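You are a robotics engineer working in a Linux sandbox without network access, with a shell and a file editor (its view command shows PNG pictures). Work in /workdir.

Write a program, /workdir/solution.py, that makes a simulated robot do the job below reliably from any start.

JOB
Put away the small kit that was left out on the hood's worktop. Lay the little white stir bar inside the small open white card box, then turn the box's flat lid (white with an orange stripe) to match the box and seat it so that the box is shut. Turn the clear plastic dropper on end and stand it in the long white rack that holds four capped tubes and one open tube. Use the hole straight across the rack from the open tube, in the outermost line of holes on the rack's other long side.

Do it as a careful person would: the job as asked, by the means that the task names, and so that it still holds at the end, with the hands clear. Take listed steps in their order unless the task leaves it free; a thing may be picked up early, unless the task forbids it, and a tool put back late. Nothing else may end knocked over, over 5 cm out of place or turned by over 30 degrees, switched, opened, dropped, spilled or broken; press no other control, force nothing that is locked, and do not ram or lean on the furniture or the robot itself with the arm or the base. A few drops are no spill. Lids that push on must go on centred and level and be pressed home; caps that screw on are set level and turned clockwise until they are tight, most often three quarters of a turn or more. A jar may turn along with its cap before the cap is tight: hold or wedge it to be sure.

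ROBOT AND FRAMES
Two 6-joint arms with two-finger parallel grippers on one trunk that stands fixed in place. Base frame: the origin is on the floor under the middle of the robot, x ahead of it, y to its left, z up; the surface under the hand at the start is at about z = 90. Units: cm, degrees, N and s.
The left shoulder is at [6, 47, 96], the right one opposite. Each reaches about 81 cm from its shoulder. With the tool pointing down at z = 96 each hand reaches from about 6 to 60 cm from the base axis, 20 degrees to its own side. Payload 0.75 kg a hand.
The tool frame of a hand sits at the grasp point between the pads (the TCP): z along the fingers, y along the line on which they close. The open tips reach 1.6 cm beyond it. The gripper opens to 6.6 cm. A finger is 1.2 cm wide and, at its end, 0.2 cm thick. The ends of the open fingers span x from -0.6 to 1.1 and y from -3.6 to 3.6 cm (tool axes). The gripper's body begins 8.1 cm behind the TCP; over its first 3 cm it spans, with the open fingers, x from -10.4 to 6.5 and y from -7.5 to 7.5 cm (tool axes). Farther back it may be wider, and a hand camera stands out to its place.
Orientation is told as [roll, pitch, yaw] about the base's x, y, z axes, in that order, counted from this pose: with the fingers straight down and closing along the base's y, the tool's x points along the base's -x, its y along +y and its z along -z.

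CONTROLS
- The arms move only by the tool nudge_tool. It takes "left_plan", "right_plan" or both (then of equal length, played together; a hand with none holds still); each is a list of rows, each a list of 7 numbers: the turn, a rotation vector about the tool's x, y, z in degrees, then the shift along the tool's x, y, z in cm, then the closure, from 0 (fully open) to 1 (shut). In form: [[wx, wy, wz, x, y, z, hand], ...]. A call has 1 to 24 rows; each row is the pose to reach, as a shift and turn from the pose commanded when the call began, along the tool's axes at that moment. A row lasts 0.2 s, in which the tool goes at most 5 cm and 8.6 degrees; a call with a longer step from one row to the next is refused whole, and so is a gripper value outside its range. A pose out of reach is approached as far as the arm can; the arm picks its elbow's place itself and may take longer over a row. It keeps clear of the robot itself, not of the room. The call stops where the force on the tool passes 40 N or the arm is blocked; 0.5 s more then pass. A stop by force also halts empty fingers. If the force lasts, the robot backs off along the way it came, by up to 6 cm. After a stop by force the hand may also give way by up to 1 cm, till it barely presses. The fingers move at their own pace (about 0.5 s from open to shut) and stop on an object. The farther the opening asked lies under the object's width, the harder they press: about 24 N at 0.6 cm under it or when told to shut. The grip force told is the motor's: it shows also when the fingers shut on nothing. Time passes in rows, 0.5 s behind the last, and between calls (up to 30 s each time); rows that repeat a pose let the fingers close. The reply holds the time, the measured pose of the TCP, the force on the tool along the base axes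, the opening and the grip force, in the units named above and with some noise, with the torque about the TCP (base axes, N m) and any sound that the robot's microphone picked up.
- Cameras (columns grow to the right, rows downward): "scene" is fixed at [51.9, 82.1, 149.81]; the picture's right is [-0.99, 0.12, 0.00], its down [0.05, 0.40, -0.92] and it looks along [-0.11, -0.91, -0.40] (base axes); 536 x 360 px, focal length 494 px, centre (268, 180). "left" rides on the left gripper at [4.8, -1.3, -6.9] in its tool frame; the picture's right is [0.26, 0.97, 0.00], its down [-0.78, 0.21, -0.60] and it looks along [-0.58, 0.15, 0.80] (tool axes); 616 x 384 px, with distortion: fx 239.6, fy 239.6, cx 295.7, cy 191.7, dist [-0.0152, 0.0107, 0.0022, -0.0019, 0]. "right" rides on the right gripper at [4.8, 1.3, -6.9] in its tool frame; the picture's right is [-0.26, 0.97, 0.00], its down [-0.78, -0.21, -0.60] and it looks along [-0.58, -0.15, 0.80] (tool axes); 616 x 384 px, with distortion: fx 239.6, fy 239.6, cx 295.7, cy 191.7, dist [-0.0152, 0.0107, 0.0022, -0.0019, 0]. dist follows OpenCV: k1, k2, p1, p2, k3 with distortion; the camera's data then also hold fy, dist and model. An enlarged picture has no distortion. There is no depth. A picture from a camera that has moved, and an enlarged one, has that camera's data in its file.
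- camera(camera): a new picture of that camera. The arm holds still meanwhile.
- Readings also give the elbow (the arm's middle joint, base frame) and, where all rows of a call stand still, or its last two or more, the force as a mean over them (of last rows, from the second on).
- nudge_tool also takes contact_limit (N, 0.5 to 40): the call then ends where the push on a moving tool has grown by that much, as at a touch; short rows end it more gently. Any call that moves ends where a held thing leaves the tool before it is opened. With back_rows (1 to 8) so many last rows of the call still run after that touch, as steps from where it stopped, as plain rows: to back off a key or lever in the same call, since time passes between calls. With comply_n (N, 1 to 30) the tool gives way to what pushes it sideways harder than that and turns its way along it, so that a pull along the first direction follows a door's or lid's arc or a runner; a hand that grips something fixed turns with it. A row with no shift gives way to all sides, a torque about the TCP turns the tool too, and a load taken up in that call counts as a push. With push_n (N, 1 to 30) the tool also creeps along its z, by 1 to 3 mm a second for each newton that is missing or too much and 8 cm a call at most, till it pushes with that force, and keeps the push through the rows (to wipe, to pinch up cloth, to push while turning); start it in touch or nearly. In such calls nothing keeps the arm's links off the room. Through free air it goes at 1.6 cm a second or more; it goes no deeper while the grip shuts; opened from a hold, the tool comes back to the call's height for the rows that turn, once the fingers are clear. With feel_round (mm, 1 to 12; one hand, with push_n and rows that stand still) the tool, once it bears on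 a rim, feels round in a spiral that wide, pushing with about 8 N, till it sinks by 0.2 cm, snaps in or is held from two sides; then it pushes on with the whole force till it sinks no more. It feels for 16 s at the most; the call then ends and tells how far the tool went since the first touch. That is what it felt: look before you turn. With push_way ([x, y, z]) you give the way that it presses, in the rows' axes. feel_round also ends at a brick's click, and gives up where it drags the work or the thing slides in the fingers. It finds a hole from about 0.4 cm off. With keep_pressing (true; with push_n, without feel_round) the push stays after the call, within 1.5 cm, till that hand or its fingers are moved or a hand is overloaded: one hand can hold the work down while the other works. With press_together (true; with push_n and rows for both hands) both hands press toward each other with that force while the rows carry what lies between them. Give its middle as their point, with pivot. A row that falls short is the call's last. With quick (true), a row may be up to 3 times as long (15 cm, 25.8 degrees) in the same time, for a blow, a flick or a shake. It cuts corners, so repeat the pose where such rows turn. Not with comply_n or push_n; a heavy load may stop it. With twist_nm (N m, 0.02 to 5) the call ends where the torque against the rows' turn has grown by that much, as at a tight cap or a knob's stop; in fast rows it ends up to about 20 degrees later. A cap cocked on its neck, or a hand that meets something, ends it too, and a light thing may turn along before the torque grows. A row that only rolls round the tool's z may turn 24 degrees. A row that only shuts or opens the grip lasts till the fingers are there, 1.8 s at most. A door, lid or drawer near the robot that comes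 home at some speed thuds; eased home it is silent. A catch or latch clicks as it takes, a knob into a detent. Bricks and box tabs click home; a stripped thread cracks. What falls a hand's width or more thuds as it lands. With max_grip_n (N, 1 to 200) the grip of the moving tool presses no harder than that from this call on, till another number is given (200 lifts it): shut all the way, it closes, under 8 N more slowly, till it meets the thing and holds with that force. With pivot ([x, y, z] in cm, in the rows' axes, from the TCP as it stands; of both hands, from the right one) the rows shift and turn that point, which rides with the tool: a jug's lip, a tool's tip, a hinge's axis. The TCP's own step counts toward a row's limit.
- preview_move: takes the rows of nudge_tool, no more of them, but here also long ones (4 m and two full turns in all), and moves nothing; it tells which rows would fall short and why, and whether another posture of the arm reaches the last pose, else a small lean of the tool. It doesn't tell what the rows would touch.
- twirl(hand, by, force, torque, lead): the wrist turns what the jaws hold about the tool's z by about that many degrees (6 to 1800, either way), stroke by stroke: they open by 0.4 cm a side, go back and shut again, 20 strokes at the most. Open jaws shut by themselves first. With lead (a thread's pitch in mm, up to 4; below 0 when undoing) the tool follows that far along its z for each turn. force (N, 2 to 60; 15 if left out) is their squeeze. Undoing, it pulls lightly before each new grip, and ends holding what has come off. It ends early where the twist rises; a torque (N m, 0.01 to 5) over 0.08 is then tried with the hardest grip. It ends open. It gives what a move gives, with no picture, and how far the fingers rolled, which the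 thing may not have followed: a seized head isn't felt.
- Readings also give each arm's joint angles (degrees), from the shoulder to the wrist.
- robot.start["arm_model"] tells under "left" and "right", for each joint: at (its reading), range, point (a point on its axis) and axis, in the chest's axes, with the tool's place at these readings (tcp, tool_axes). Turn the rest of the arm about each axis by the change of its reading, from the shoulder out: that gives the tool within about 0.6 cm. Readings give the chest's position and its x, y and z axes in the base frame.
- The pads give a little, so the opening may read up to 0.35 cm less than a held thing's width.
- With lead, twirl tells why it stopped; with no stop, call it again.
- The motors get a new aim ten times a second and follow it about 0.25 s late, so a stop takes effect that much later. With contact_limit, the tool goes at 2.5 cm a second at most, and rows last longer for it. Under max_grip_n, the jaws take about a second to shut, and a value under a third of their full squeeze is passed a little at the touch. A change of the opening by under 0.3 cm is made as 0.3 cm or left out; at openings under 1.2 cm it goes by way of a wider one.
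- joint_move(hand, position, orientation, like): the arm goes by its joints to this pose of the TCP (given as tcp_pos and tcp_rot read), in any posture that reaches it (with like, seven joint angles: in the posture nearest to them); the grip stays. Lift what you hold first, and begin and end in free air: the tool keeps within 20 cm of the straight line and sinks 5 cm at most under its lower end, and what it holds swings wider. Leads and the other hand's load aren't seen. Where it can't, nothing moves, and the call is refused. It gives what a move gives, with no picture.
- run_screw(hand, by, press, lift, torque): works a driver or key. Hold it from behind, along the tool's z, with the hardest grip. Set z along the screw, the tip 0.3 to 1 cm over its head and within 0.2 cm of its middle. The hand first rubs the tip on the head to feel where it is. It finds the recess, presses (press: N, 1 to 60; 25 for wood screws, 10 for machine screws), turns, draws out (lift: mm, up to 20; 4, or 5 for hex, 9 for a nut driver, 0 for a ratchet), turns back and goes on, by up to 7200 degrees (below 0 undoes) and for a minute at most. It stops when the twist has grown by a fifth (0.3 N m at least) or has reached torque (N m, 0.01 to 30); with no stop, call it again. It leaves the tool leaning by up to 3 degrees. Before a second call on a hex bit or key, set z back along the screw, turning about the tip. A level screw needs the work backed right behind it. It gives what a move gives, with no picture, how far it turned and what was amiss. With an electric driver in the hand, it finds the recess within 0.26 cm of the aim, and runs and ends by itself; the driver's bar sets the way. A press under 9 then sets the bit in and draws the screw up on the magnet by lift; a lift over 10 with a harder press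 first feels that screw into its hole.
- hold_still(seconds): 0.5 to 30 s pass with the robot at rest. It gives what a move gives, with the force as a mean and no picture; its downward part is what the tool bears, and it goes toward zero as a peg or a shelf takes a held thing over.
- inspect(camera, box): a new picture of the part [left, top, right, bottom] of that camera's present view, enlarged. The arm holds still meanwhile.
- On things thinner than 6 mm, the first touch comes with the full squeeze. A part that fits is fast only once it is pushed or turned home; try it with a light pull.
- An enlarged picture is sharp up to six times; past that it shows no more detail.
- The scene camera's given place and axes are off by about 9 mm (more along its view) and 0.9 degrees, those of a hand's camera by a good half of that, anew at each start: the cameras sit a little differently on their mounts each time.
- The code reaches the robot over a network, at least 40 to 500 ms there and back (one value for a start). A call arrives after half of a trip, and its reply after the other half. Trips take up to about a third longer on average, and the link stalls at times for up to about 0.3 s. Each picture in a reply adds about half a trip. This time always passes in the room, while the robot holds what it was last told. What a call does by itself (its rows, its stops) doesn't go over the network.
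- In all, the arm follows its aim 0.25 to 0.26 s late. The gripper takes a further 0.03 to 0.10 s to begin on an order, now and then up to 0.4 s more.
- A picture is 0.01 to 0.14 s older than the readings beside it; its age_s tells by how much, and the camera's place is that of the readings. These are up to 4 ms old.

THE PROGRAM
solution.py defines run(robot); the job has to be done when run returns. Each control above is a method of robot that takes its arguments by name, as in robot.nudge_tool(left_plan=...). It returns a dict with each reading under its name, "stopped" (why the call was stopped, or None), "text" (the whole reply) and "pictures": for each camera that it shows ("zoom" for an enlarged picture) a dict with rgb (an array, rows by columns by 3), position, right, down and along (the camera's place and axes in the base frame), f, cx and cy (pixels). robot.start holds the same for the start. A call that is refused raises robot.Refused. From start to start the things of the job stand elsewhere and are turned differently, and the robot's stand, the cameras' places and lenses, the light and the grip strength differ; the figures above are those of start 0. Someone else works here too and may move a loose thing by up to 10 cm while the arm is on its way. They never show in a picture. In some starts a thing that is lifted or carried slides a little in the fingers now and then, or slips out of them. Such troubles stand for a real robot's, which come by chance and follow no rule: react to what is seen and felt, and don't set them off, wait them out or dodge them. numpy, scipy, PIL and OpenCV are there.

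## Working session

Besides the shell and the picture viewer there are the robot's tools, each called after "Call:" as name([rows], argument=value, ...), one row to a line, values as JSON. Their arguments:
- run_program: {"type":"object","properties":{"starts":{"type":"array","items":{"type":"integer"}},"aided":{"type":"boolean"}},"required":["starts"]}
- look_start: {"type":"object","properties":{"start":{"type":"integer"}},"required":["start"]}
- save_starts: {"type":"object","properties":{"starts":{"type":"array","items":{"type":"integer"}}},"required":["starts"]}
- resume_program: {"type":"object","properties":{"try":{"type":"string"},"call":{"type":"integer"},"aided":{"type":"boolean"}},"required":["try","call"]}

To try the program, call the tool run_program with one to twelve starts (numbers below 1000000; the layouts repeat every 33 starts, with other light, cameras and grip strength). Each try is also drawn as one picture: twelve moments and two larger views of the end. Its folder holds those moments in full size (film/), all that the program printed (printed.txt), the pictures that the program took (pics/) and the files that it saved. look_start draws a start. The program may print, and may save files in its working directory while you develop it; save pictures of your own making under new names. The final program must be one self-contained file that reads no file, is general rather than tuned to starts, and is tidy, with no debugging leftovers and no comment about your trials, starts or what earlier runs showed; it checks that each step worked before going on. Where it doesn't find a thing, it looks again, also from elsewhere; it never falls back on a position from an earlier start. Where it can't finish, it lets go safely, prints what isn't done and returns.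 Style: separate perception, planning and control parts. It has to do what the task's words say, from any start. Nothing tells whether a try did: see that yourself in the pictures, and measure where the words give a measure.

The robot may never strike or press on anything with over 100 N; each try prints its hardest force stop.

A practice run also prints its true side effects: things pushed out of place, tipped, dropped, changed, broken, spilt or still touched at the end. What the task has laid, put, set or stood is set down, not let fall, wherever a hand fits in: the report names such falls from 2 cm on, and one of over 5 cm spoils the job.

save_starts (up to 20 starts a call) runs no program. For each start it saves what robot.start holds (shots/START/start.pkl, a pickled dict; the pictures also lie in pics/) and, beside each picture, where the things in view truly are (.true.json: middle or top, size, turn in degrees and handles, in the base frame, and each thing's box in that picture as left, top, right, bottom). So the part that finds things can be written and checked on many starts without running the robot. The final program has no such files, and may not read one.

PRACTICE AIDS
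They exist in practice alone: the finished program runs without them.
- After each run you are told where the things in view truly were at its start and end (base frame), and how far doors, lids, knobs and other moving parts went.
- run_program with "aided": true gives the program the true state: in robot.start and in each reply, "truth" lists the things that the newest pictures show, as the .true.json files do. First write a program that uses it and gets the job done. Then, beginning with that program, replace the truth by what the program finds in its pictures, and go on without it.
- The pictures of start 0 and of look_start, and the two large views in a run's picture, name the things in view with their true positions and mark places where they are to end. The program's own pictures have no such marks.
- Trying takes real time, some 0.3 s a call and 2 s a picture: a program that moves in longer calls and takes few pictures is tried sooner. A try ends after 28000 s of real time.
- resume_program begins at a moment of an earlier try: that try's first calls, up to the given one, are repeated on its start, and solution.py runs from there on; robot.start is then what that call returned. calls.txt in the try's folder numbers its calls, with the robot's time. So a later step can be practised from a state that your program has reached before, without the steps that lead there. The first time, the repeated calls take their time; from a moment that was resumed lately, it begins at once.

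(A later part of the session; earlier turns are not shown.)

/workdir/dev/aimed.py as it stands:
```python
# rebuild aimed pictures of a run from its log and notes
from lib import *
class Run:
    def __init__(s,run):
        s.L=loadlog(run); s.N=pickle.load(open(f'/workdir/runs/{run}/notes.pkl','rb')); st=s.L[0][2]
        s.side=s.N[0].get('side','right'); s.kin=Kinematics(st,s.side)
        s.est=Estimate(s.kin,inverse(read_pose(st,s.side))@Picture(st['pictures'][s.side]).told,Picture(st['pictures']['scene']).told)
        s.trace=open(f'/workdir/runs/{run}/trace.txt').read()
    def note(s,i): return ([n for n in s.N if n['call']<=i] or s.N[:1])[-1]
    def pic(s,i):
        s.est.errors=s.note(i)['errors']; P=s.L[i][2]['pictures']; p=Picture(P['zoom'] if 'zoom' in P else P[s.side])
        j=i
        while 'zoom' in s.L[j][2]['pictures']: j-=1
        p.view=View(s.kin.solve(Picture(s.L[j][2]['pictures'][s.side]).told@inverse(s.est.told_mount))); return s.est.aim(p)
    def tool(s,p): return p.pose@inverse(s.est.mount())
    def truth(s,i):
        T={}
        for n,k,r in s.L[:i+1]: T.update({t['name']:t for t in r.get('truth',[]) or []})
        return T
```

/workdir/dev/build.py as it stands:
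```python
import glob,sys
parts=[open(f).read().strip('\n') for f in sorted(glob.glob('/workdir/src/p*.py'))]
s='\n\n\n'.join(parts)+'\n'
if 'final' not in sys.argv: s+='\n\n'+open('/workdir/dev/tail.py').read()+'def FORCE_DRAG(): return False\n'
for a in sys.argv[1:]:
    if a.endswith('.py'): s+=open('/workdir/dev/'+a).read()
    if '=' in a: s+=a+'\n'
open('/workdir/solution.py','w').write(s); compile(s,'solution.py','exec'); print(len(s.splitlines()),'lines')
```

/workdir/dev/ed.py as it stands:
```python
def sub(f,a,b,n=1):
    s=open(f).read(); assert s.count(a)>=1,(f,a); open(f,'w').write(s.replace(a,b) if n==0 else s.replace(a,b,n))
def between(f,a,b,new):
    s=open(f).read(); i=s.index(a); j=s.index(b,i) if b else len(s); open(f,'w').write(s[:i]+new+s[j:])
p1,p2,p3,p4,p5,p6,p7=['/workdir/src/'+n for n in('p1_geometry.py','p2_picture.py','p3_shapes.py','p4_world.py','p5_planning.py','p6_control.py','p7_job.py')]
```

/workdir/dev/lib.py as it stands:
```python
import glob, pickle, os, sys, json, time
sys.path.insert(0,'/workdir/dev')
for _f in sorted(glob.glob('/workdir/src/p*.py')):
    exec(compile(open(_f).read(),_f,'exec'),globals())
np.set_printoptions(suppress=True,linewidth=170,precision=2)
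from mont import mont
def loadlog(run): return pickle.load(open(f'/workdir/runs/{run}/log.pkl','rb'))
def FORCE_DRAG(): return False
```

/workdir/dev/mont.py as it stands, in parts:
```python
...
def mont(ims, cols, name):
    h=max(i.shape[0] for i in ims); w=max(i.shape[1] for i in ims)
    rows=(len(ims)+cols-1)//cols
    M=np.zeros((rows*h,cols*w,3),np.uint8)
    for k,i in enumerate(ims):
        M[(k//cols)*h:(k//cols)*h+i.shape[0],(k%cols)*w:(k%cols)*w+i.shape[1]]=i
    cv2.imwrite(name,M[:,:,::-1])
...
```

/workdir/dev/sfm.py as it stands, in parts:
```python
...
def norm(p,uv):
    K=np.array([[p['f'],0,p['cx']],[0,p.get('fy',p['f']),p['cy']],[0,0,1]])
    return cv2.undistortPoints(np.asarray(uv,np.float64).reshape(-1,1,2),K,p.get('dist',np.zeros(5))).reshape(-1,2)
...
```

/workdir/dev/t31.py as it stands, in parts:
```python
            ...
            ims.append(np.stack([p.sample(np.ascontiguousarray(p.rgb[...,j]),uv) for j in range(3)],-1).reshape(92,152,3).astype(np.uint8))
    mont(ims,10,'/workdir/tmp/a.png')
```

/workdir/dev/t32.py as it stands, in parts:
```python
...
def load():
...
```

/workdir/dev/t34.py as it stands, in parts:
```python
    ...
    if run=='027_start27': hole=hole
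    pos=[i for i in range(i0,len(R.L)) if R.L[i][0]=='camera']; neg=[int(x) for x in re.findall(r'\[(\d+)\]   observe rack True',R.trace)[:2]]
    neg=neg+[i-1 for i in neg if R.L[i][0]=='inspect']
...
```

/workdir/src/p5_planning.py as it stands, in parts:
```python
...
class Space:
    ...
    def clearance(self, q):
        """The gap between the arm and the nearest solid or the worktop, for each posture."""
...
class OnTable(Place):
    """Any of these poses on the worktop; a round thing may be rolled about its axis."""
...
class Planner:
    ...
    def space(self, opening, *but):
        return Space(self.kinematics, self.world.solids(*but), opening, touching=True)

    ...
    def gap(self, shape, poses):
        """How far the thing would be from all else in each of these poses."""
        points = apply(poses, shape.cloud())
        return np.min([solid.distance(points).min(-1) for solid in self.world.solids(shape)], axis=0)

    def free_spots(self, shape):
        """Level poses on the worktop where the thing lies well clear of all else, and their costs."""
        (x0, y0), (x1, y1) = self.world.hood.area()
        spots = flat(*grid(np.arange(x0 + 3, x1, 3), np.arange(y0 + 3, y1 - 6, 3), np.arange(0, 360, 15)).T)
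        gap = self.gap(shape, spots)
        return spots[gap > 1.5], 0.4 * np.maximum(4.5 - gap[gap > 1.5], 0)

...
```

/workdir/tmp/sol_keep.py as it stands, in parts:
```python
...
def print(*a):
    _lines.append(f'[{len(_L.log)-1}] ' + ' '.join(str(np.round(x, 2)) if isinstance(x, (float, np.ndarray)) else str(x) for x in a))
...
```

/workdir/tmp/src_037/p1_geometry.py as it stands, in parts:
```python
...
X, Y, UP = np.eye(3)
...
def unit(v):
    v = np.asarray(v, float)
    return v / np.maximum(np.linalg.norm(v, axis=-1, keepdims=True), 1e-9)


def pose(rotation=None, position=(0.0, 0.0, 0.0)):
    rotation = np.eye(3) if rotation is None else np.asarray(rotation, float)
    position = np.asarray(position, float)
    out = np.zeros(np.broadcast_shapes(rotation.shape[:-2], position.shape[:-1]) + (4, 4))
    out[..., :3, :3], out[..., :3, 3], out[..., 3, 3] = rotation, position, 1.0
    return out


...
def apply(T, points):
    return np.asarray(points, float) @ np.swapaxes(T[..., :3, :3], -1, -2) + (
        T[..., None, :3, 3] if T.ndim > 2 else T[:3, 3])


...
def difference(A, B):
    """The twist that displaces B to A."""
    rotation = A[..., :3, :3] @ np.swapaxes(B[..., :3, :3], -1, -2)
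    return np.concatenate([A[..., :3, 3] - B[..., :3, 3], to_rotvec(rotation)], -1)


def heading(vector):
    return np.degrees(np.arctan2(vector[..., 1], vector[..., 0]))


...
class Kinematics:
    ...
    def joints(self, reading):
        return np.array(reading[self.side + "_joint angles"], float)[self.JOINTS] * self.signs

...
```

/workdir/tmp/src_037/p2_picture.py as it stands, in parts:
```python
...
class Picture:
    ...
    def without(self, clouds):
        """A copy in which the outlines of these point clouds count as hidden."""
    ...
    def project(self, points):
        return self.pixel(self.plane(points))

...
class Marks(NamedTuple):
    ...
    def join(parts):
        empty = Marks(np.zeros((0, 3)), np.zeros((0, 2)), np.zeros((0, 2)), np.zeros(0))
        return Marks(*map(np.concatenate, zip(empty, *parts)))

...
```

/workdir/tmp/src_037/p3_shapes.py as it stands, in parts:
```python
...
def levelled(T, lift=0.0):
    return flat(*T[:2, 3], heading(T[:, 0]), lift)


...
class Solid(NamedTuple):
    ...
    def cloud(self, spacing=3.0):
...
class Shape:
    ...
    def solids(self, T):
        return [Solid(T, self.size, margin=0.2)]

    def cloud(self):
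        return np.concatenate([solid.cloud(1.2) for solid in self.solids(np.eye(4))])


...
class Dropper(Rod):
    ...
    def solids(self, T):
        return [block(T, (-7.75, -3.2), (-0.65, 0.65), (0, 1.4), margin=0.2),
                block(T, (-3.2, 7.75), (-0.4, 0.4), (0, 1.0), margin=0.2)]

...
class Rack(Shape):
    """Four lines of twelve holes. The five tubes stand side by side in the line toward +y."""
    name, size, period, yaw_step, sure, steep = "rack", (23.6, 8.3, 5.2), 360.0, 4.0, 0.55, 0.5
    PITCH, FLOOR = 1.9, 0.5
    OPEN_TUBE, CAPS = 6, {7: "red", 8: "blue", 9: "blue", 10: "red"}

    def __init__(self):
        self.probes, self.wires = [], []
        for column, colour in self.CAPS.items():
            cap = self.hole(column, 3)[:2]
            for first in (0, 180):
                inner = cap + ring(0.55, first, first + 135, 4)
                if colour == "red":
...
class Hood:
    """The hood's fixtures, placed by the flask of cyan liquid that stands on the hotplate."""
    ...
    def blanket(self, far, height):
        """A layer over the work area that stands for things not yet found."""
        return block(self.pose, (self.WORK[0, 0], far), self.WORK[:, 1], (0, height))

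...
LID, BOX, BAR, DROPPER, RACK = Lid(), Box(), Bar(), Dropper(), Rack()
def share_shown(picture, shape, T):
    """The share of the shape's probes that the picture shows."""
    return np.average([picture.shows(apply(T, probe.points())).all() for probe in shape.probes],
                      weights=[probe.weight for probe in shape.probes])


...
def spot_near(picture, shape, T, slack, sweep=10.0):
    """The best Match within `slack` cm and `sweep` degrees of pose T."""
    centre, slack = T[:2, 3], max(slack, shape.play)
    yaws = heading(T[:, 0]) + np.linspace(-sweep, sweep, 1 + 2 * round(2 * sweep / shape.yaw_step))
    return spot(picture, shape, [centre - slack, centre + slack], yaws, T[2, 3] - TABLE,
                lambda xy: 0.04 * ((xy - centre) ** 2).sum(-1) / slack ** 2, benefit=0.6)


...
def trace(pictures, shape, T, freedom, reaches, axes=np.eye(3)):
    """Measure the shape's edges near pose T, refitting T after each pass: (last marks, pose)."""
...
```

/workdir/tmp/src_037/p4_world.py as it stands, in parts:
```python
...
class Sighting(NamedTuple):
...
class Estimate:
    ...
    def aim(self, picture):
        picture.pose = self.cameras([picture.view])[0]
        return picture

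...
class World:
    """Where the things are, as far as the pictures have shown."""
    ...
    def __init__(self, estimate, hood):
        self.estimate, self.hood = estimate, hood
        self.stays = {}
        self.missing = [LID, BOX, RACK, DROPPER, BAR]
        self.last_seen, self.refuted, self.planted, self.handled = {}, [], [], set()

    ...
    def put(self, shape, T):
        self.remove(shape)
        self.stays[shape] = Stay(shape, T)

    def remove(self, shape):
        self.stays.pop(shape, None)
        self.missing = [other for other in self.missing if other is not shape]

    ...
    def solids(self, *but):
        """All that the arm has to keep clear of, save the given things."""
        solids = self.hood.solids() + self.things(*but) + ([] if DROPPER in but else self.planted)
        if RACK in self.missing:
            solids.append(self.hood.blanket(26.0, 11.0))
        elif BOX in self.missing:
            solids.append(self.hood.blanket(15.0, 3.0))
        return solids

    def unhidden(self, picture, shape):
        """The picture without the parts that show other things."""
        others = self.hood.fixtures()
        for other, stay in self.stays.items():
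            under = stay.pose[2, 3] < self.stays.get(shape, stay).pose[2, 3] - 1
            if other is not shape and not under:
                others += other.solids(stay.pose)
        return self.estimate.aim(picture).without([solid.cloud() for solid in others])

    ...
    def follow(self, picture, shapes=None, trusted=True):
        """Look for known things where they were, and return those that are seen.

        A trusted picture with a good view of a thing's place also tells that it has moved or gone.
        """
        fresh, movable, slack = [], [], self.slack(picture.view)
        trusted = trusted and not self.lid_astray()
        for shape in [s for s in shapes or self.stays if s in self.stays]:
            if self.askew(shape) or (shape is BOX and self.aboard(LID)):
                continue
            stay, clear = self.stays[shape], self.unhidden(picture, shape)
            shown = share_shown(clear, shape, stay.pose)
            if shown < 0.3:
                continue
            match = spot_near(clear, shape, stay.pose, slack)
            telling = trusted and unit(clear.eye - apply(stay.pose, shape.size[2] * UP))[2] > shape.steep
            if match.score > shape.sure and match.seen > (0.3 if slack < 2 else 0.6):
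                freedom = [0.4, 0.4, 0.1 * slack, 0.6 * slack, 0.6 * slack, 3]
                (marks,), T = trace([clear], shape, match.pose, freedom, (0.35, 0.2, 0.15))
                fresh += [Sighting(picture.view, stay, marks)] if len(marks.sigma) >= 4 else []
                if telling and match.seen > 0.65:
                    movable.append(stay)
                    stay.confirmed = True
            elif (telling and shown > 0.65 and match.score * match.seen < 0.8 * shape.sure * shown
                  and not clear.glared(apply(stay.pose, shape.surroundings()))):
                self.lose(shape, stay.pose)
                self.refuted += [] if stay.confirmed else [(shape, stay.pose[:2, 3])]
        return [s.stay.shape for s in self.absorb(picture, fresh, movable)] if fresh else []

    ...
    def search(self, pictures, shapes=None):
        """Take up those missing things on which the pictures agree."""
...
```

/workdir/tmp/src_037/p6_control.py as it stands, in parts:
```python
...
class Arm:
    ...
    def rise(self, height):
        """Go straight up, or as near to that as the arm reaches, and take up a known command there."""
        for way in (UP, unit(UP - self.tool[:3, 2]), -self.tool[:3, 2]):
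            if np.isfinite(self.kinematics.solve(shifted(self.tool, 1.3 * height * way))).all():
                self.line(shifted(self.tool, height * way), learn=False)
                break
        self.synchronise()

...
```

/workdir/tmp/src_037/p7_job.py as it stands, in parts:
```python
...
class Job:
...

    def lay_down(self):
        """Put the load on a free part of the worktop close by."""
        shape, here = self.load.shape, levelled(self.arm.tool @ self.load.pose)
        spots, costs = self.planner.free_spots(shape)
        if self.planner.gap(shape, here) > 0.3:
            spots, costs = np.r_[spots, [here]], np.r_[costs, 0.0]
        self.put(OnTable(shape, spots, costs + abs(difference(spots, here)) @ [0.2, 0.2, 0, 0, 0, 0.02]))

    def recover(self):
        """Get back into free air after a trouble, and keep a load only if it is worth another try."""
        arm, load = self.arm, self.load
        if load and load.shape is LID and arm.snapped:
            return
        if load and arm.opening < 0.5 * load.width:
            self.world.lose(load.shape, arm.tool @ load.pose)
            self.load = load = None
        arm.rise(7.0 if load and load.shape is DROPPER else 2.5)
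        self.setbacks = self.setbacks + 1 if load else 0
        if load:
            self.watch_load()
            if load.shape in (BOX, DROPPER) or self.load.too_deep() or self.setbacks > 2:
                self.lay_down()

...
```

```bash
cd /workdir && cat > /tmp/t.py <<'EOF'
from aimed import *
from mont import mont
R=Run('038_start37'); ims=[]
n=R.note(167); T=n['stays']['rack']; held=n['load'][1]
print(T[:3,3],heading(T[:,0]))
for i in (168,169,172,173):
    p=R.pic(i); tool=R.tool(p)
    q=p.without([s.cloud(1.2) for s in DROPPER.solids(tool@held)])
    w=World(R.est,Hood(n['hood'],0.0)); w.missing=[]; w.put(RACK,T); w.put(LID,n['stays']['lid'])
    c=w.unhidden(q,RACK)
    m=spot_near(c,RACK,T,1.2); m2=spot_near(p,RACK,T,4)
    print(i,'shown',share_shown(c,RACK,T),m.seen,m.score,(m.pose-T)[:2,3],heading(m.pose[:,0]),'| unmasked',m2.seen,m2.score,(m2.pose-T)[:2,3],heading(m2.pose[:,0]),'steep',unit(c.eye-apply(T,5.2*UP))[2])
    im=p.rgb.copy() if hasattr(p,'rgb') else None
    im=np.ascontiguousarray(im).astype(np.uint8); im[c.free<0.5]//=2
    for pr in RACK.probes:
        for u in p.project(apply(T,np.c_[pr.inner,np.full(len(pr.inner),pr.height)])): cv2.circle(im,tuple(int(v) for v in u),1,(0,255,0),-1)
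    ims.append(im)
mont(ims,2,'/workdir/tmp/a.png')
EOF
dev/x /tmp/t.py; sed -n 66,84p src/p3_shapes.py; sed -n 8,118p src/p2_picture.py
```

```text
[ 72.84 -10.82  90.  ] -91.69843137567912
168 shown 0.125 0.28125 0.79860926 [ 0.15 -0.6 ] -85.69843137567912 | unmasked 0.25 0.8247061 [-1.   -0.55] -81.69843137567914 steep 0.50995311132655
169 shown 0.1875 0.28125 0.7912948 [ 0.  -0.6] -85.69843137567912 | unmasked 0.28125 0.8086075 [ 0.35 -0.85] -85.69843137567912 steep 0.50995311132655
172 shown 0.46875 0.59375 0.86060596 [ 0.15 -0.75] -89.69843137567912 | unmasked 0.71875 0.85885745 [ 0.05 -0.1 ] -91.69843137567912 steep 0.8401738629891949
173 shown 0.46875 0.59375 0.8476143 [ 0.   -0.75] -89.69843137567912 | unmasked 0.71875 0.8512589 [ 0.05 -0.1 ] -91.69843137567912 steep 0.8401711112368226
class Probe(NamedTuple):
    """On a level plane through a thing, `inner` points outdo `outer` ones by about `contrast`."""
    channel: str
    height: float
    inner: np.ndarray
    outer: np.ndarray
    contrast: float
    least: float = 0.0
    weight: float = 1.0

    def vote(self, inner, outer):
        excess, headroom = inner - outer - self.least, np.clip((256 - outer) / 70, 0.3, 1)
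        return excess / (abs(excess) + self.contrast * headroom)

    def points(self):
        level = np.r_[self.inner, self.outer]
        return np.c_[level, np.full(len(level), self.height)]


class Picture:
    """One picture with its lens. `told` is the camera's pose as read, `pose` the best estimate."""

    def __init__(self, data):
        self.rgb = data["rgb"].astype(np.float32)
        self.height, self.width = self.rgb.shape[:2]
        self.focal = np.array([data["f"], data.get("fy", data["f"])], float)
        self.centre = np.array([data["cx"], data["cy"]], float) - 0.5
        self.distortion = np.array(data.get("dist", np.zeros(5)), float)
        axes = np.stack([data["right"], data["down"], data["along"]], 1)
        self.told = pose(Rotation.from_matrix(axes).as_matrix(), data["position"])
        self.pose = self.told
        self.view = None
        self.channels = {}
        dark = self.channel("bright") < 0.4 * np.percentile(self.channel("bright"), 80)
        dark = (dark & (np.ptp(self.rgb, axis=2) < 40)).astype(np.uint8)
        dark = cv2.morphologyEx(dark, cv2.MORPH_OPEN, np.ones((5, 5)))
        self.free = 1.0 - cv2.dilate(dark, np.ones((5, 5))).astype(np.float32)

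    def without(self, clouds):
        """A copy in which the outlines of these point clouds count as hidden."""
        other = copy.copy(self)
        other.free = self.free.copy()
        for cloud in clouds:
            pixels = self.project(cloud)
            pixels = pixels[pixels[:, 0] > NOWHERE]
            if len(pixels) > 2:
                cv2.fillConvexPoly(other.free, cv2.convexHull(np.rint(pixels).astype(np.int32)), 0)
        return other

    def through(self, window):
        """A copy in which all outside the outline of this point cloud counts as hidden."""
        other = copy.copy(self)
        other.free = self.free - self.without([window]).free
        return other

    @property
    def eye(self):
        return self.pose[:3, 3]

    def channel(self, name):
        if name not in self.channels:
            r, g, b = cv2.split(cv2.GaussianBlur(self.rgb, (0, 0), 0.7))
            self.channels[name] = {
                "bright": lambda: (r + g + b) / 3,
                "lime": lambda: cv2.GaussianBlur(3 * g - r - 2 * b, (0, 0), 1.0),
                "pale": lambda: (r + g + b) / 3 + 2 * ((r + g) / 2 - b),
                "orange": lambda: np.minimum(r - b, 2.5 * (g - b)),
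                "red": lambda: r - np.maximum(g, b),
                "blue": lambda: b - np.maximum(r, g),
                "cyan": lambda: np.minimum(g, b) - r,
            }[name]()
        return self.channels[name]

    def plane(self, points):
        """Points of the room on the camera's ideal image plane."""
        local = (np.asarray(points, float) - self.eye) @ self.pose[:3, :3]
        return local[..., :2] / np.where(local[..., 2:] > 0.5, local[..., 2:], np.nan)

    def pixel(self, plane):
        k1, k2, p1, p2, k3 = self.distortion
        x, y = plane[..., 0], plane[..., 1]
        r2 = x * x + y * y
        gain = 1 + r2 * (k1 + r2 * (k2 + r2 * k3))
        bent = np.stack([x * gain + 2 * p1 * x * y + p2 * (r2 + 2 * x * x),
                         y * gain + p1 * (r2 + 2 * y * y) + 2 * p2 * x * y], -1)
        return np.where(r2[..., None] < 6, bent * self.focal + self.centre, NOWHERE)

    def unbend(self, pixels):
        lens = np.array([[self.focal[0], 0, self.centre[0]], [0, self.focal[1], self.centre[1]],
                         [0, 0, 1]])
        pixels = np.asarray(pixels, float)
        return cv2.undistortPoints(pixels.reshape(-1, 1, 2), lens,
                                   self.distortion).reshape(pixels.shape)

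    def project(self, points):
        return self.pixel(self.plane(points))

    def rays(self, plane):
        return unit(np.concatenate([plane, np.ones_like(plane[..., :1])], -1) @ self.pose[:3, :3].T)

    def at_height(self, pixels, height):
        """Where the pixels' rays meet a level plane; NaN for those that do not go down."""
        rays = self.rays(self.unbend(pixels))
        fall = np.where(rays[..., 2:] < -0.05, rays[..., 2:], np.nan)
        return self.eye + rays * (height - self.eye[2]) / fall

    def scale(self, points):
        """Pixels to the cm at these points."""
        depth = (np.asarray(points, float) - self.eye) @ self.pose[:3, 2]
        return self.focal[0] / np.maximum(depth, 0.5)

    def sample(self, image, pixels, outside=None):
        flat = np.reshape(pixels, (-1, 2)).astype(np.float32)
        count = len(flat)
        flat = np.resize(flat, (-(-count // 1024), 1024, 2))
        border = cv2.BORDER_REPLICATE if outside is None else cv2.BORDER_CONSTANT
        values = cv2.remap(image, flat, None, cv2.INTER_LINEAR, borderMode=border,
                           borderValue=outside or 0)
        return values.ravel()[:count].reshape(np.shape(pixels)[:-1])

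    def shows(self, points):
        """Which points lie inside the picture and not behind the dark parts of the robot."""
        return self.sample(self.free, self.project(points), outside=0) > 0.99

    def glared(self, points):
        """Whether the picture is so bright at these points that white things would hardly show."""
        shown = points[self.shows(points)]
        return len(shown) > 0 and np.mean(self.sample(self.channel("bright"), self.project(shown)) > 235) > 0.3
```

View /workdir/tmp/a.png

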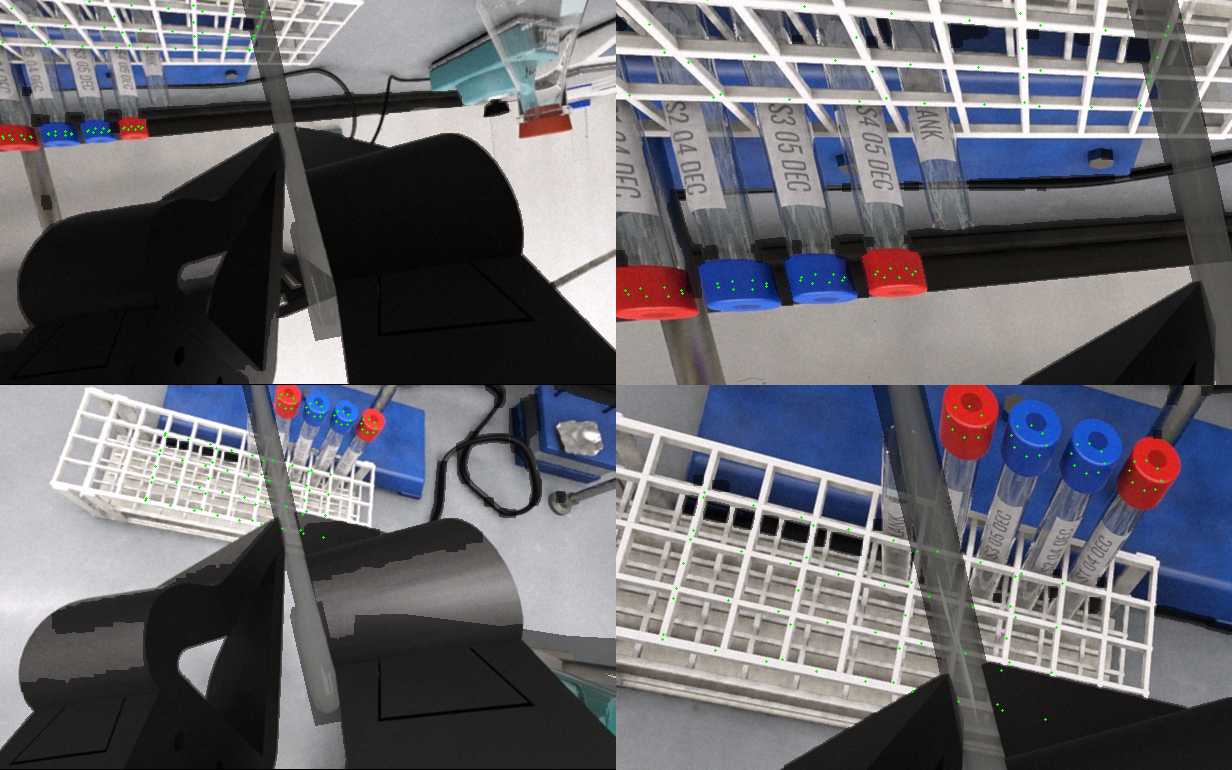

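```bash
cd /workdir && cat > /tmp/t.py <<'EOF'
from aimed import *
import glob,re
for d in sorted(glob.glob('/workdir/runs/02[78]_*')+glob.glob('/workdir/runs/03[468]_*')):
    run=d.split('/')[-1]
    try: R=Run(run)
    except Exception as e: continue
    lines=R.trace.split('\n'); k=[i for i,l in enumerate(lines) if 'set_down InRack' in l]
    if not k: continue
    a=int(lines[k[0]][1:].split(']')[0]); obs=[]
    for l in lines[k[0]:]:
        if 'above' in l or 'Trying' in l: break
        if 'observe rack' in l: obs.append((int(l[1:].split(']')[0]),l.split()[3]))
    out=[]
    for i,res in obs:
        j=i-1 if R.L[i][0]=='inspect' else i
        n=R.note(j-1); T=n['stays'].get('rack'); held=n['load'][1]
        if T is None: continue
        p=R.pic(j); R.est.errors=n['errors']; R.est.aim(p); tool=R.tool(p)
        q=p.without([s.cloud(1.2) for s in DROPPER.solids(tool@held)])
        m=spot_near(q,RACK,T,1.2); fr=[0.4,0.4,0.12,0.72,0.72,3]
        (m1,),T1=trace([q],RACK,m.pose,fr,(0.35,0.2,0.15)); (m0,),T0=trace([q],RACK,T,fr,(0.35,0.2,0.15))
        out.append(f"{res[0]} sh{share_shown(q,RACK,T):.2f} sc{m.score:.2f} off{np.linalg.norm((m.pose-T)[:2,3]):.2f} n{len(m1.sigma)}/{len(m0.sigma)} d{np.linalg.norm((T1-T)[:3,3]):.2f}/{np.linalg.norm((T0-T)[:3,3]):.2f}")
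    print(run[1:].replace('_start','/'),' | '.join(out))
EOF
dev/x /tmp/t.py
```

```text
27/0 T sh0.34 sc0.75 off0.21 n30/30 d0.10/0.09 | F sh0.12 sc0.85 off0.30 n24/24 d0.09/0.07
27/19 T sh0.31 sc0.76 off0.30 n30/30 d0.07/0.06 | F sh0.12 sc0.85 off0.15 n24/24 d0.06/0.06
27/21 T sh0.41 sc0.72 off0.15 n32/32 d0.06/0.06 | F sh0.16 sc0.77 off0.15 n14/14 d0.10/0.10
27/22 T sh0.31 sc0.76 off0.15 n32/32 d0.09/0.09 | F sh0.16 sc0.77 off0.15 n4/6 d0.19/0.12
27/24 T sh0.44 sc0.75 off0.15 n32/32 d0.12/0.12 | F sh0.12 sc0.82 off0.30 n22/22 d0.10/0.10
27/26 T sh0.31 sc0.75 off0.15 n30/30 d0.10/0.10 | F sh0.12 sc0.83 off1.09 n8/14 d1.25/0.06
27/27 T sh0.81 sc0.85 off0.00 n32/32 d0.02/0.02 | T sh0.38 sc0.80 off0.67 n22/22 d0.04/0.05 | T sh0.81 sc0.75 off0.21 n30/30 d0.11/0.10 | T sh0.56 sc0.82 off0.15 n22/22 d0.02/0.02
27/29 T sh0.34 sc0.74 off0.15 n30/30 d0.11/0.11 | F sh0.19 sc0.84 off0.30 n20/22 d0.04/0.06
27/3 T sh0.28 sc0.76 off0.15 n30/30 d0.10/0.10 | F sh0.09 sc0.82 off0.45 n26/26 d0.11/0.11
27/30 F sh0.28 sc0.77 off0.21 n30/30 d0.12/0.12 | F sh0.22 sc0.74 off0.15 n30/30 d0.11/0.11 | F sh0.12 sc0.82 off0.30 n22/22 d0.18/0.18
27/31 F sh0.25 sc0.79 off0.00 n30/30 d0.05/0.05 | T sh0.34 sc0.79 off0.15 n30/30 d0.13/0.14 | F sh0.12 sc0.80 off0.54 n14/14 d0.16/0.10
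27/32 F sh0.16 sc0.75 off0.21 n14/14 d0.29/0.27 | T sh0.78 sc0.83 off0.00 n32/32 d0.11/0.11 | F sh0.16 sc0.85 off0.60 n8/12 d0.73/0.12
28/19 T sh0.31 sc0.78 off0.30 n30/30 d0.10/0.09 | F sh0.12 sc0.85 off0.34 n24/24 d0.04/0.03
28/21 T sh0.41 sc0.71 off0.15 n32/32 d0.10/0.11 | F sh0.16 sc0.76 off0.00 n10/10 d0.07/0.07
28/27 T sh0.84 sc0.83 off0.00 n32/32 d0.12/0.12 | F sh0.12 sc0.79 off1.06 n0/22 d1.06/0.09
28/32 F sh0.12 sc0.79 off0.00 n20/20 d0.19/0.18 | T sh0.78 sc0.85 off0.15 n30/30 d0.12/0.12 | F sh0.03 sc0.91 off0.00 n16/16 d0.19/0.16
28/34 F sh0.06 sc0.80 off0.34 n28/28 d0.09/0.08 | F sh0.19 sc0.78 off0.00 n30/30 d0.09/0.09 | T sh0.31 sc0.78 off0.21 n30/30 d0.06/0.07 | F sh0.12 sc0.85 off0.30 n24/24 d0.07/0.07
28/37 T sh0.38 sc0.72 off0.15 n32/32 d0.10/0.11 | F sh0.16 sc0.78 off0.15 n4/4 d0.25/0.19
28/41 T sh0.31 sc0.71 off0.30 n30/30 d0.09/0.08 | F sh0.12 sc0.77 off0.75 n4/10 d0.52/0.11
28/43 T sh0.31 sc0.77 off0.00 n32/32 d0.04/0.04 | T sh0.38 sc0.85 off0.34 n10/10 d0.07/0.05
28/46 T sh0.34 sc0.78 off0.34 n28/30 d0.07/0.07 | F sh0.12 sc0.81 off0.34 n24/24 d0.11/0.11
28/57 T sh0.38 sc0.77 off0.15 n32/32 d0.11/0.11 | F sh0.12 sc0.82 off0.30 n20/22 d0.13/0.13
28/58 T sh0.31 sc0.75 off0.21 n30/30 d0.17/0.17 | F sh0.12 sc0.88 off1.20 n4/10 d1.20/0.15
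34/19 T sh0.66 sc0.84 off0.00 n30/30 d0.07/0.07 | F sh0.12 sc0.84 off0.21 n26/26 d0.05/0.05
34/27 F sh0.28 sc0.75 off0.00 n32/32 d0.09/0.09 | T sh0.56 sc0.86 off0.00 n30/30 d0.04/0.04 | F sh0.16 sc0.71 off0.21 n28/28 d0.11/0.11
34/37 T sh0.44 sc0.86 off0.15 n24/24 d0.06/0.06 | T sh0.38 sc0.86 off0.47 n4/8 d0.45/0.04
36/19 T sh0.66 sc0.86 off0.15 n32/30 d0.09/0.07 | F sh0.12 sc0.86 off0.30 n28/28 d0.07/0.07
36/32 F sh0.16 sc0.76 off0.15 n24/24 d0.21/0.20 | T sh0.78 sc0.83 off0.15 n32/32 d0.10/0.10 | F sh0.12 sc0.90 off0.15 n16/16 d0.12/0.12
36/37 T sh0.72 sc0.85 off0.21 n24/24 d0.10/0.10 | T sh0.38 sc0.86 off0.81 n4/8 d0.76/0.03
38/27 T sh0.38 sc0.73 off0.21 n32/32 d0.05/0.05 | F sh0.16 sc0.80 off0.00 n22/22 d0.08/0.08
38/34 F sh0.19 sc0.82 off0.34 n24/24 d0.08/0.07 | T sh0.31 sc0.90 off0.34 n22/22 d0.10/0.09 | F sh0.12 sc0.87 off1.21 n0/2 d1.21/0.02
38/37 F sh0.12 sc0.80 off0.62 n10/22 d0.60/0.09 | F sh0.47 sc0.86 off0.76 n18/28 d1.06/0.09
38/38 T sh0.44 sc0.72 off0.15 n32/32 d0.13/0.12 | F sh0.12 sc0.86 off0.91 n2/12 d1.29/0.05
38/40 F sh0.31 sc0.76 off0.15 n32/32 d0.09/0.09 | T sh0.44 sc0.81 off0.15 n30/30 d0.06/0.06 | F sh0.09 sc0.83 off0.87 n0/22 d0.87/0.10
38/44 T sh0.28 sc0.80 off0.30 n26/24 d0.12/0.11 | F sh0.00 sc0.90 off1.14 n2/14 d1.01/0.04
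38/58 T sh0.47 sc0.80 off0.15 n30/28 d0.14/0.14 | F sh0.12 sc0.83 off1.21 n2/4 d1.08/0.16
38/6 T sh0.59 sc0.84 off0.15 n30/30 d0.10/0.12 | F sh0.12 sc0.86 off0.54 n12/14 d0.21/0.09
```

```bash
cd /workdir && sed -n 96,122p src/p3_shapes.py; sed -n 283,370p src/p3_shapes.py
```

```text
class Shape:
    """A thing's looks. Its frame lies in the middle of its underside, x along its length.

    Views that fall on its top with a sine under `steep` may mistake one part of it for another.
    """
    name, size, period, probes = "", (0.0, 0.0, 0.0), 180.0, []
    yaw_step, play, sure, steep, lead = 5.0, 0.0, 0.45, 0.0, np.zeros(3)

    def edges(self, eye):
        return []

    def corners(self):
        length, width, height = self.size
        return grid([-length / 2, length / 2], [-width / 2, width / 2], [0, height])

    def surroundings(self):
        """Points on the worktop round the thing."""
        return np.concatenate([middle + row(-1, 1, 5)[:, None] * half + 0.7 * out
                               for middle, half, out in sides(*self.size[:2])])

    def solids(self, T):
        return [Solid(T, self.size, margin=0.2)]

    def cloud(self):
        return np.concatenate([solid.cloud(1.2) for solid in self.solids(np.eye(4))])


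    def corners(self):
        return np.r_[grid([-6, 10], [-4.2, 4.2], [5.2]), grid([0, 10], [3.8], [10.6])]

    def solids(self, T):
        return [Solid(T, self.size, margin=0.3), block(T, (-2, 10), (1.9, 3.8), (0, 10.6), margin=0.8)]


class Hood:
    """The hood's fixtures, placed by the flask of cyan liquid that stands on the hotplate."""
    WORK = np.array([[-15.0, 7.0], [15.0, 46.0]])
    LIQUID = np.concatenate([np.c_[ring(radius, 0, 350, 36), np.full(36, height)]
                             for radius, height in [(6.3, 10.3), (4.3, 18.7)]])

    def __init__(self, T, doubt):
        self.pose, self.doubt = T, doubt

    @classmethod
    def likeness(cls, picture, T, near):
        """The area of the flask's outline that is cyan, less the area that is not, in cm2 at `near`."""
        pixels = picture.project(apply(T, cls.LIQUID))
        pixels = pixels[pixels[:, 0] > NOWHERE]
        if len(pixels) < 3:
            return 0.0
        inside = np.zeros_like(picture.free, np.uint8)
        cv2.fillConvexPoly(inside, cv2.convexHull(np.rint(16 * pixels).astype(np.int32)), 1, shift=4)
        inside = (inside > 0) & (picture.free > 0)
        votes = np.clip((picture.channel("cyan")[inside] - 15) / 12, -0.7, 1)
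        return votes.sum() * (np.linalg.norm(picture.eye - near[:3, 3] - 14 * UP) / picture.focal[0]) ** 2

    @classmethod
    def find(cls, pictures, doubt, near=None):
        """The hood as these pictures show it, or None."""
        def support(T, start):
            return sum(cls.likeness(picture, T, start) for picture in pictures)

        starts = [] if near is None else [near]
        for picture in pictures if near is None else []:
            for blob in blobs(picture, "cyan", 30, 200):
                x, y, _ = picture.at_height(blob.mean(0), TABLE + 14)
                starts += [flat(x, y, 0.0)] if 25 < x < 65 and abs(y) < 80 else []
        best, merit = None, 30.0
        for start in starts:
            T = start
            for step in (3, 3, 1.5, 1.5, 0.7, 0.7, 0.3, 0.3):
                T = max(shifted(T, step * grid([0, -1, 1], [0, -1, 1], [0])), key=lambda T: support(T, start))
            best, merit = (cls(T, doubt), support(T, T)) if support(T, T) > merit else (best, merit)
        return best

    def area(self):
        return self.pose[:2, 3] + self.WORK

    def patches(self, with_rack):
        """Parts of the worktop, each as points, that one picture apiece can cover."""
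        parts = [((-14, -1), (10, 25)), ((-14, -1), (25, 40)), ((-2, 11), (25, 40)), ((-2, 11), (10, 25))]
        patches = [grid(np.linspace(*x, 3), np.linspace(*y, 3), [0]) for x, y in parts]
        patches += [grid([14, 22], [11, 18, 25], [5, 10])] if with_rack else []
        patches += [self.LIQUID[::4]] if self.doubt else []
        return [apply(self.pose, patch) for patch in patches]

    def blanket(self, far, height):
        """A layer over the work area that stands for things not yet found."""
        return block(self.pose, (self.WORK[0, 0], far), self.WORK[:, 1], (0, height))

    def fixtures(self):
        """Hotplate, flask, thermometer and stand, then the hood's post and its sill."""
        T, axis = self.pose, (0, 0)
        return [block(T, (-15.1, 8.7), (-7.9, 7.5), (0, 7.8), margin=0.8),
                block(T, axis, axis, (0, 10), (7.6, 7.6), 0.8),
                block(T, axis, axis, (10, 13), (6.6, 6.6), 1.2),
                block(T, axis, axis, (13, 25), (6.6, 2.2), 1.5),
                block(T, axis, axis, (25, 42), (2.2, 2.2), 1.5),
                block(T, (0, 9), (-1.5, 1.5), (33, 42), margin=1.5),
                block(T, (7.5, 7.5), axis, (0, 50), (0.8, 0.8), 1.5),
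                block(T, (-19.4, -16.0), (40.5, 43.4), (0, 90), margin=1.5),
                block(T, (-23, -16), (-20, 60), (0, 0.6))]

    def solids(self):
        """The fixtures, and the other apparatus behind the rack and to both sides of the work."""
        T = self.pose
        others = [block(T, (24, 50), (-60, 100), (0, 80), margin=1.0),
                  block(T, (-16, 30), (-42, -19), (0, 36)),
                  block(T, (10, 30), (48, 100), (0, 16), margin=1.0)]
        return [s._replace(margin=s.margin + self.doubt) for s in self.fixtures() + others]


LID, BOX, BAR, DROPPER, RACK = Lid(), Box(), Bar(), Dropper(), Rack()
```

```bash
cd /workdir && cat > /tmp/e.py <<'EOF'
from ed import *
sub(p3,'''    Views that fall on its top with a sine under `steep` may mistake one part of it for another.
    """''','''    Views that fall on its top with a sine under `steep` may mistake one part of it for another.
    It is measured where a share `glimpse` of its probes shows, and by no fewer than `fewest` marks.
    """''')
sub(p3,"    yaw_step, play, sure, steep, lead = 5.0, 0.0, 0.45, 0.0, np.zeros(3)\n","    yaw_step, play, sure, steep, lead = 5.0, 0.0, 0.45, 0.0, np.zeros(3)\n    glimpse, fewest = 0.3, 4\n")
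sub(p3,"    PITCH, FLOOR = 1.9, 0.5\n","    glimpse, fewest = 0.1, 12\n    PITCH, FLOOR = 1.9, 0.5\n")
sub(p4,"            if shown < 0.3:\n","            if shown < shape.glimpse:\n")
sub(p4,"match.seen > (0.3 if slack < 2 else 0.6):","match.seen > (shape.glimpse if slack < 2 else 0.6):")
sub(p4,'''                (marks,), T = trace([clear], shape, match.pose, freedom, (0.35, 0.2, 0.15))
                fresh += [Sighting(picture.view, stay, marks)] if len(marks.sigma) >= 4 else []
''','''                seeds = [match.pose, stay.pose] if shape is RACK and slack < 2 else [match.pose]
                marks = max((trace([clear], shape, seed, freedom, (0.35, 0.2, 0.15))[0][0] for seed in seeds),
                            key=lambda marks: len(marks.sigma))
                fresh += [Sighting(picture.view, stay, marks)] if len(marks.sigma) >= shape.fewest else []
''')
sub(p4,'''        self.remove(shape)
        self.missing.append(shape)
''','''        if shape is RACK and self.stays[RACK].confirmed:
            self.rack_was = [s._replace(margin=s.margin + 2) for s in RACK.solids(near)]
        self.remove(shape)
        self.missing.append(shape)
''')
between(p4,"        if RACK in self.missing:\n            solids.append","    def unhidden",'''        if RACK in self.missing:
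            solids += self.rack_was or [self.hood.blanket(26.0, 11.0)]
        if BOX in self.missing and self.wary:
            solids.append(self.hood.blanket(15.0, 3.0))
        return solids

''')
sub(p4,"self.last_seen, self.refuted, self.planted, self.handled = {}, [], [], set()","self.last_seen, self.refuted, self.handled = {}, [], set()\n        self.planted, self.rack_was, self.wary = [], [], True")
between(p7,"    def lay_down(self):","    def recover(self):",'''    def lay_down(self):
        """Put the load on a part of the worktop close by that is free as far as is known."""
        shape, here = self.load.shape, levelled(self.arm.tool @ self.load.pose)
        self.world.wary = False
        try:
            spots, costs = self.planner.free_spots(shape)
            if self.planner.gap(shape, here) > 0.3:
                spots, costs = np.r_[spots, [here]], np.r_[costs, 0.0]
            self.put(OnTable(shape, spots, costs + abs(difference(spots, here)) @ [0.2, 0.2, 0, 0, 0, 0.02]))
        finally:
            self.world.wary = True

''')
sub(p7,"        arm.rise(7.0 if load and load.shape is DROPPER else 2.5)\n","""        room = self.space().clearance(arm.joints[None])[0]
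        arm.rise(7.0 if load and load.shape is DROPPER and room < 0.3 else np.clip(4 - room, 0, 2.5))
""")
EOF
dev/x /tmp/e.py; python dev/build.py; sed -n '/set_down InRack/,$p' runs/038_start58/trace.txt | cut -c1-150 | grep -v travel; grep -n "lose box" -B6 -A12 runs/028_start37/trace.txt | cut -c1-130
```

```text
2491 lines
[169] > set_down InRack
[173]   observe rack True missing []
[176]   observe rack False missing []
[189] above [ 0.03  0.02 -0.66  0.16 -0.18  0.02]
[192] touch 0.21 [-0.14 -0.07 -0.21 -0.17  0.46 -0.03]
[194] nestled [ 0.01  0.04 -0.49 -0.03 -0.17  0.07]
[198] > let_go InRack ndarray
[206] standing 0.4281048 [-0.3  0.4] [-18.13   6.16]
[206] Trying again: the dropper does not stand upright in its hole.
[212] standing 0.38622916 [-0.2  0.5] [-18.73   5.5 ]
[217] width 0.64
[220] > set_down InRack
[225] above [-0.   -0.04 -0.67  0.04  0.07 -0.19]
[229] touch -0.18 [-0.05  0.11  0.18  0.12  0.28  0.18]
[232] nestled [-0.06  0.14 -0.61  0.05 -0.1   0.24]
[236] > let_go InRack ndarray
[244] standing 0.32334268 [0.1 0.5] [-9.4   5.07]
[244] > fold
34-[55] width 0.89
35-[56] > set_down InBox
36-[56] travel low
37-[60]   observe box False missing []
38-[60] > study box
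39-[60] travel low
40:[63]   world.lose box
41-[63]   observe box False missing ['box']
42-[63] travel 2
43-[66]   world.put dropper [ 55.58 -10.94  90.  ] -96.84
44-[66] travel 2
45-[70] travel low
46-[74]   world.put dropper [ 55.77 -10.26  90.  ] -100.91
47-[74] travel low
48-[77] travel low
49-[80]   world.put dropper [ 57.82 -10.57  90.  ] -99.07
50-[80] travel low
51-[84] travel low
52-[88]   world.put dropper [ 57.5  -12.72  90.  ] -100.0
```

```bash
cd /workdir && cat > /tmp/t.py <<'EOF'
from aimed import *
R=Run('028_start37'); last=None
for i,(n,k,r) in enumerate(R.L):
    for t in r.get('truth',[]) or []:
        if t['name'] in('indicator paper box',):
            s=(t['centre'],t['yaw'])
            if s!=last: print(i,r.get('t'),s,r.get('right_tcp_pos')); last=s
print('\n'.join(l[:110] for l in R.trace.split('\n') if re.search(r'> (pick|set_down|let_go|press)|put box|lose|Try|Drag',l)))
R=Run('038_start58')
for i in range(189,202):
    r=R.L[i][2]; t={x['name']:x for x in r.get('truth',[])}; d=t.get('dropper'); h=t.get('sample rack front hole')
    print(i,r.get('right_width'),r.get('right_tcp_pos'),r.get('right_tcp_rot'),d and (d['centre'],d['tilt'],d['yaw']),h and h['top'])
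EOF
dev/x /tmp/t.py
```

```text
0 0.0 ([46.5, -8.7, 91.3], 61.0) [29.85, -19.09, 111.43]
36 83.8 ([51.6, -13.9, 91.3], 66.0) [46.82, -17.99, 95.98]
57 109.3 ([55.2, -7.4, 91.3], 66.0) [49.6, -11.87, 95.16]
150 317.7 ([55.2, -7.5, 91.3], 66.0) [54.94, -8.01, 94.8]
152 319.9 ([55.2, -7.4, 91.3], 66.0) [55.01, -7.89, 94.6]
153 321.1 ([55.3, -7.4, 91.3], 66.0) [55.02, -7.88, 94.6]
154 322.8 ([55.4, -7.3, 91.3], 66.0) [55.17, -7.73, 94.44]
155 323.8 ([55.5, -7.2, 91.4], 66.0) [55.19, -7.69, 94.52]
156 325.4 ([55.5, -7.2, 91.3], 66.0) [55.21, -7.68, 94.57]
182 365.2 ([55.4, -7.2, 91.3], 66.0) [57.84, -12.89, 91.95]
183 366.8 ([55.3, -7.2, 91.4], 68.0) [57.54, -12.96, 93.81]
185 372.2 ([55.0, -7.1, 91.3], 72.0) [48.16, -13.29, 93.03]
[18]   world.put box [46.31 -8.68 90.  ] 59.0
[34] > pick stir bar InBox
[56] > set_down InBox
[63]   world.lose box
[100]   world.put box [54.47 -8.71 90.  ] 64.0
[113] > let_go InBox ndarray
[122] > pick lid OnBox
[139] > set_down OnBox bool
[153] > press_home ndarray
[155] > let_go OnBox ndarray
[158] > pick dropper OnTable
[184] > set_down OnTable
[191] > let_go OnTable ndarray
[194] > pick dropper InRack
[213] > set_down InRack
[241] > let_go InRack ndarray
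189 0.61 [58.73, -14.7, 98.96] [-13.2, -67.3, 19.3] ([59.9, -16.2, 98.7], 90, -84.0) [60.2, -16.5, 90.5]
190 0.61 [58.81, -14.67, 98.62] [-12.6, -67.6, 18.8] ([60.0, -16.2, 98.4], 90, -78.0) [60.2, -16.5, 90.5]
191 0.61 [58.78, -14.67, 98.51] [-12.4, -67.7, 18.6] ([59.9, -16.2, 98.2], 90, -75.0) [60.2, -16.5, 90.5]
192 0.61 [58.8, -14.62, 98.5] [-12.8, -68.0, 19.1] ([60.0, -16.2, 98.2], 91, -69.0) [60.2, -16.5, 90.5]
193 0.61 [58.72, -14.66, 98.97] [-13.2, -67.5, 19.4] ([59.9, -16.2, 98.7], 90, -78.0) [60.2, -16.5, 90.5]
194 0.61 [58.4, -14.39, 99.02] [-12.7, -67.4, 18.8] ([59.6, -15.9, 98.7], 90, -82.0) [60.2, -16.5, 90.5]
195 0.61 [58.37, -14.4, 98.94] [-12.9, -67.9, 19.1] ([59.5, -15.9, 98.7], 91, -69.0) [60.2, -16.5, 90.5]
196 0.61 [58.38, -14.36, 98.72] [-12.5, -67.8, 18.6] ([59.5, -15.9, 98.4], 90, -73.0) [60.2, -16.5, 90.5]
197 0.61 [58.4, -14.33, 98.49] [-13.0, -67.8, 19.2] ([59.6, -15.9, 98.2], 91, -71.0) [60.2, -16.5, 90.5]
198 0.61 [58.42, -14.31, 98.48] [-13.1, -68.0, 19.4] ([59.6, -15.9, 98.2], 91, -66.0) [60.3, -16.5, 90.5]
199 1.01 [58.39, -14.33, 98.19] [-13.4, -67.9, 19.7] ([58.8, -15.7, 97.8], 107, -21.0) [60.3, -16.5, 90.5]
200 3.42 [58.33, -14.36, 98.01] [-12.7, -67.6, 18.9] ([58.8, -15.7, 97.8], 107, -21.0) [60.3, -16.5, 90.5]
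201 3.42 [53.74, -14.67, 100.32] [-11.4, -68.0, 17.7] ([58.8, -15.7, 97.8], 107, -21.0) [60.3, -16.5, 90.5]
```

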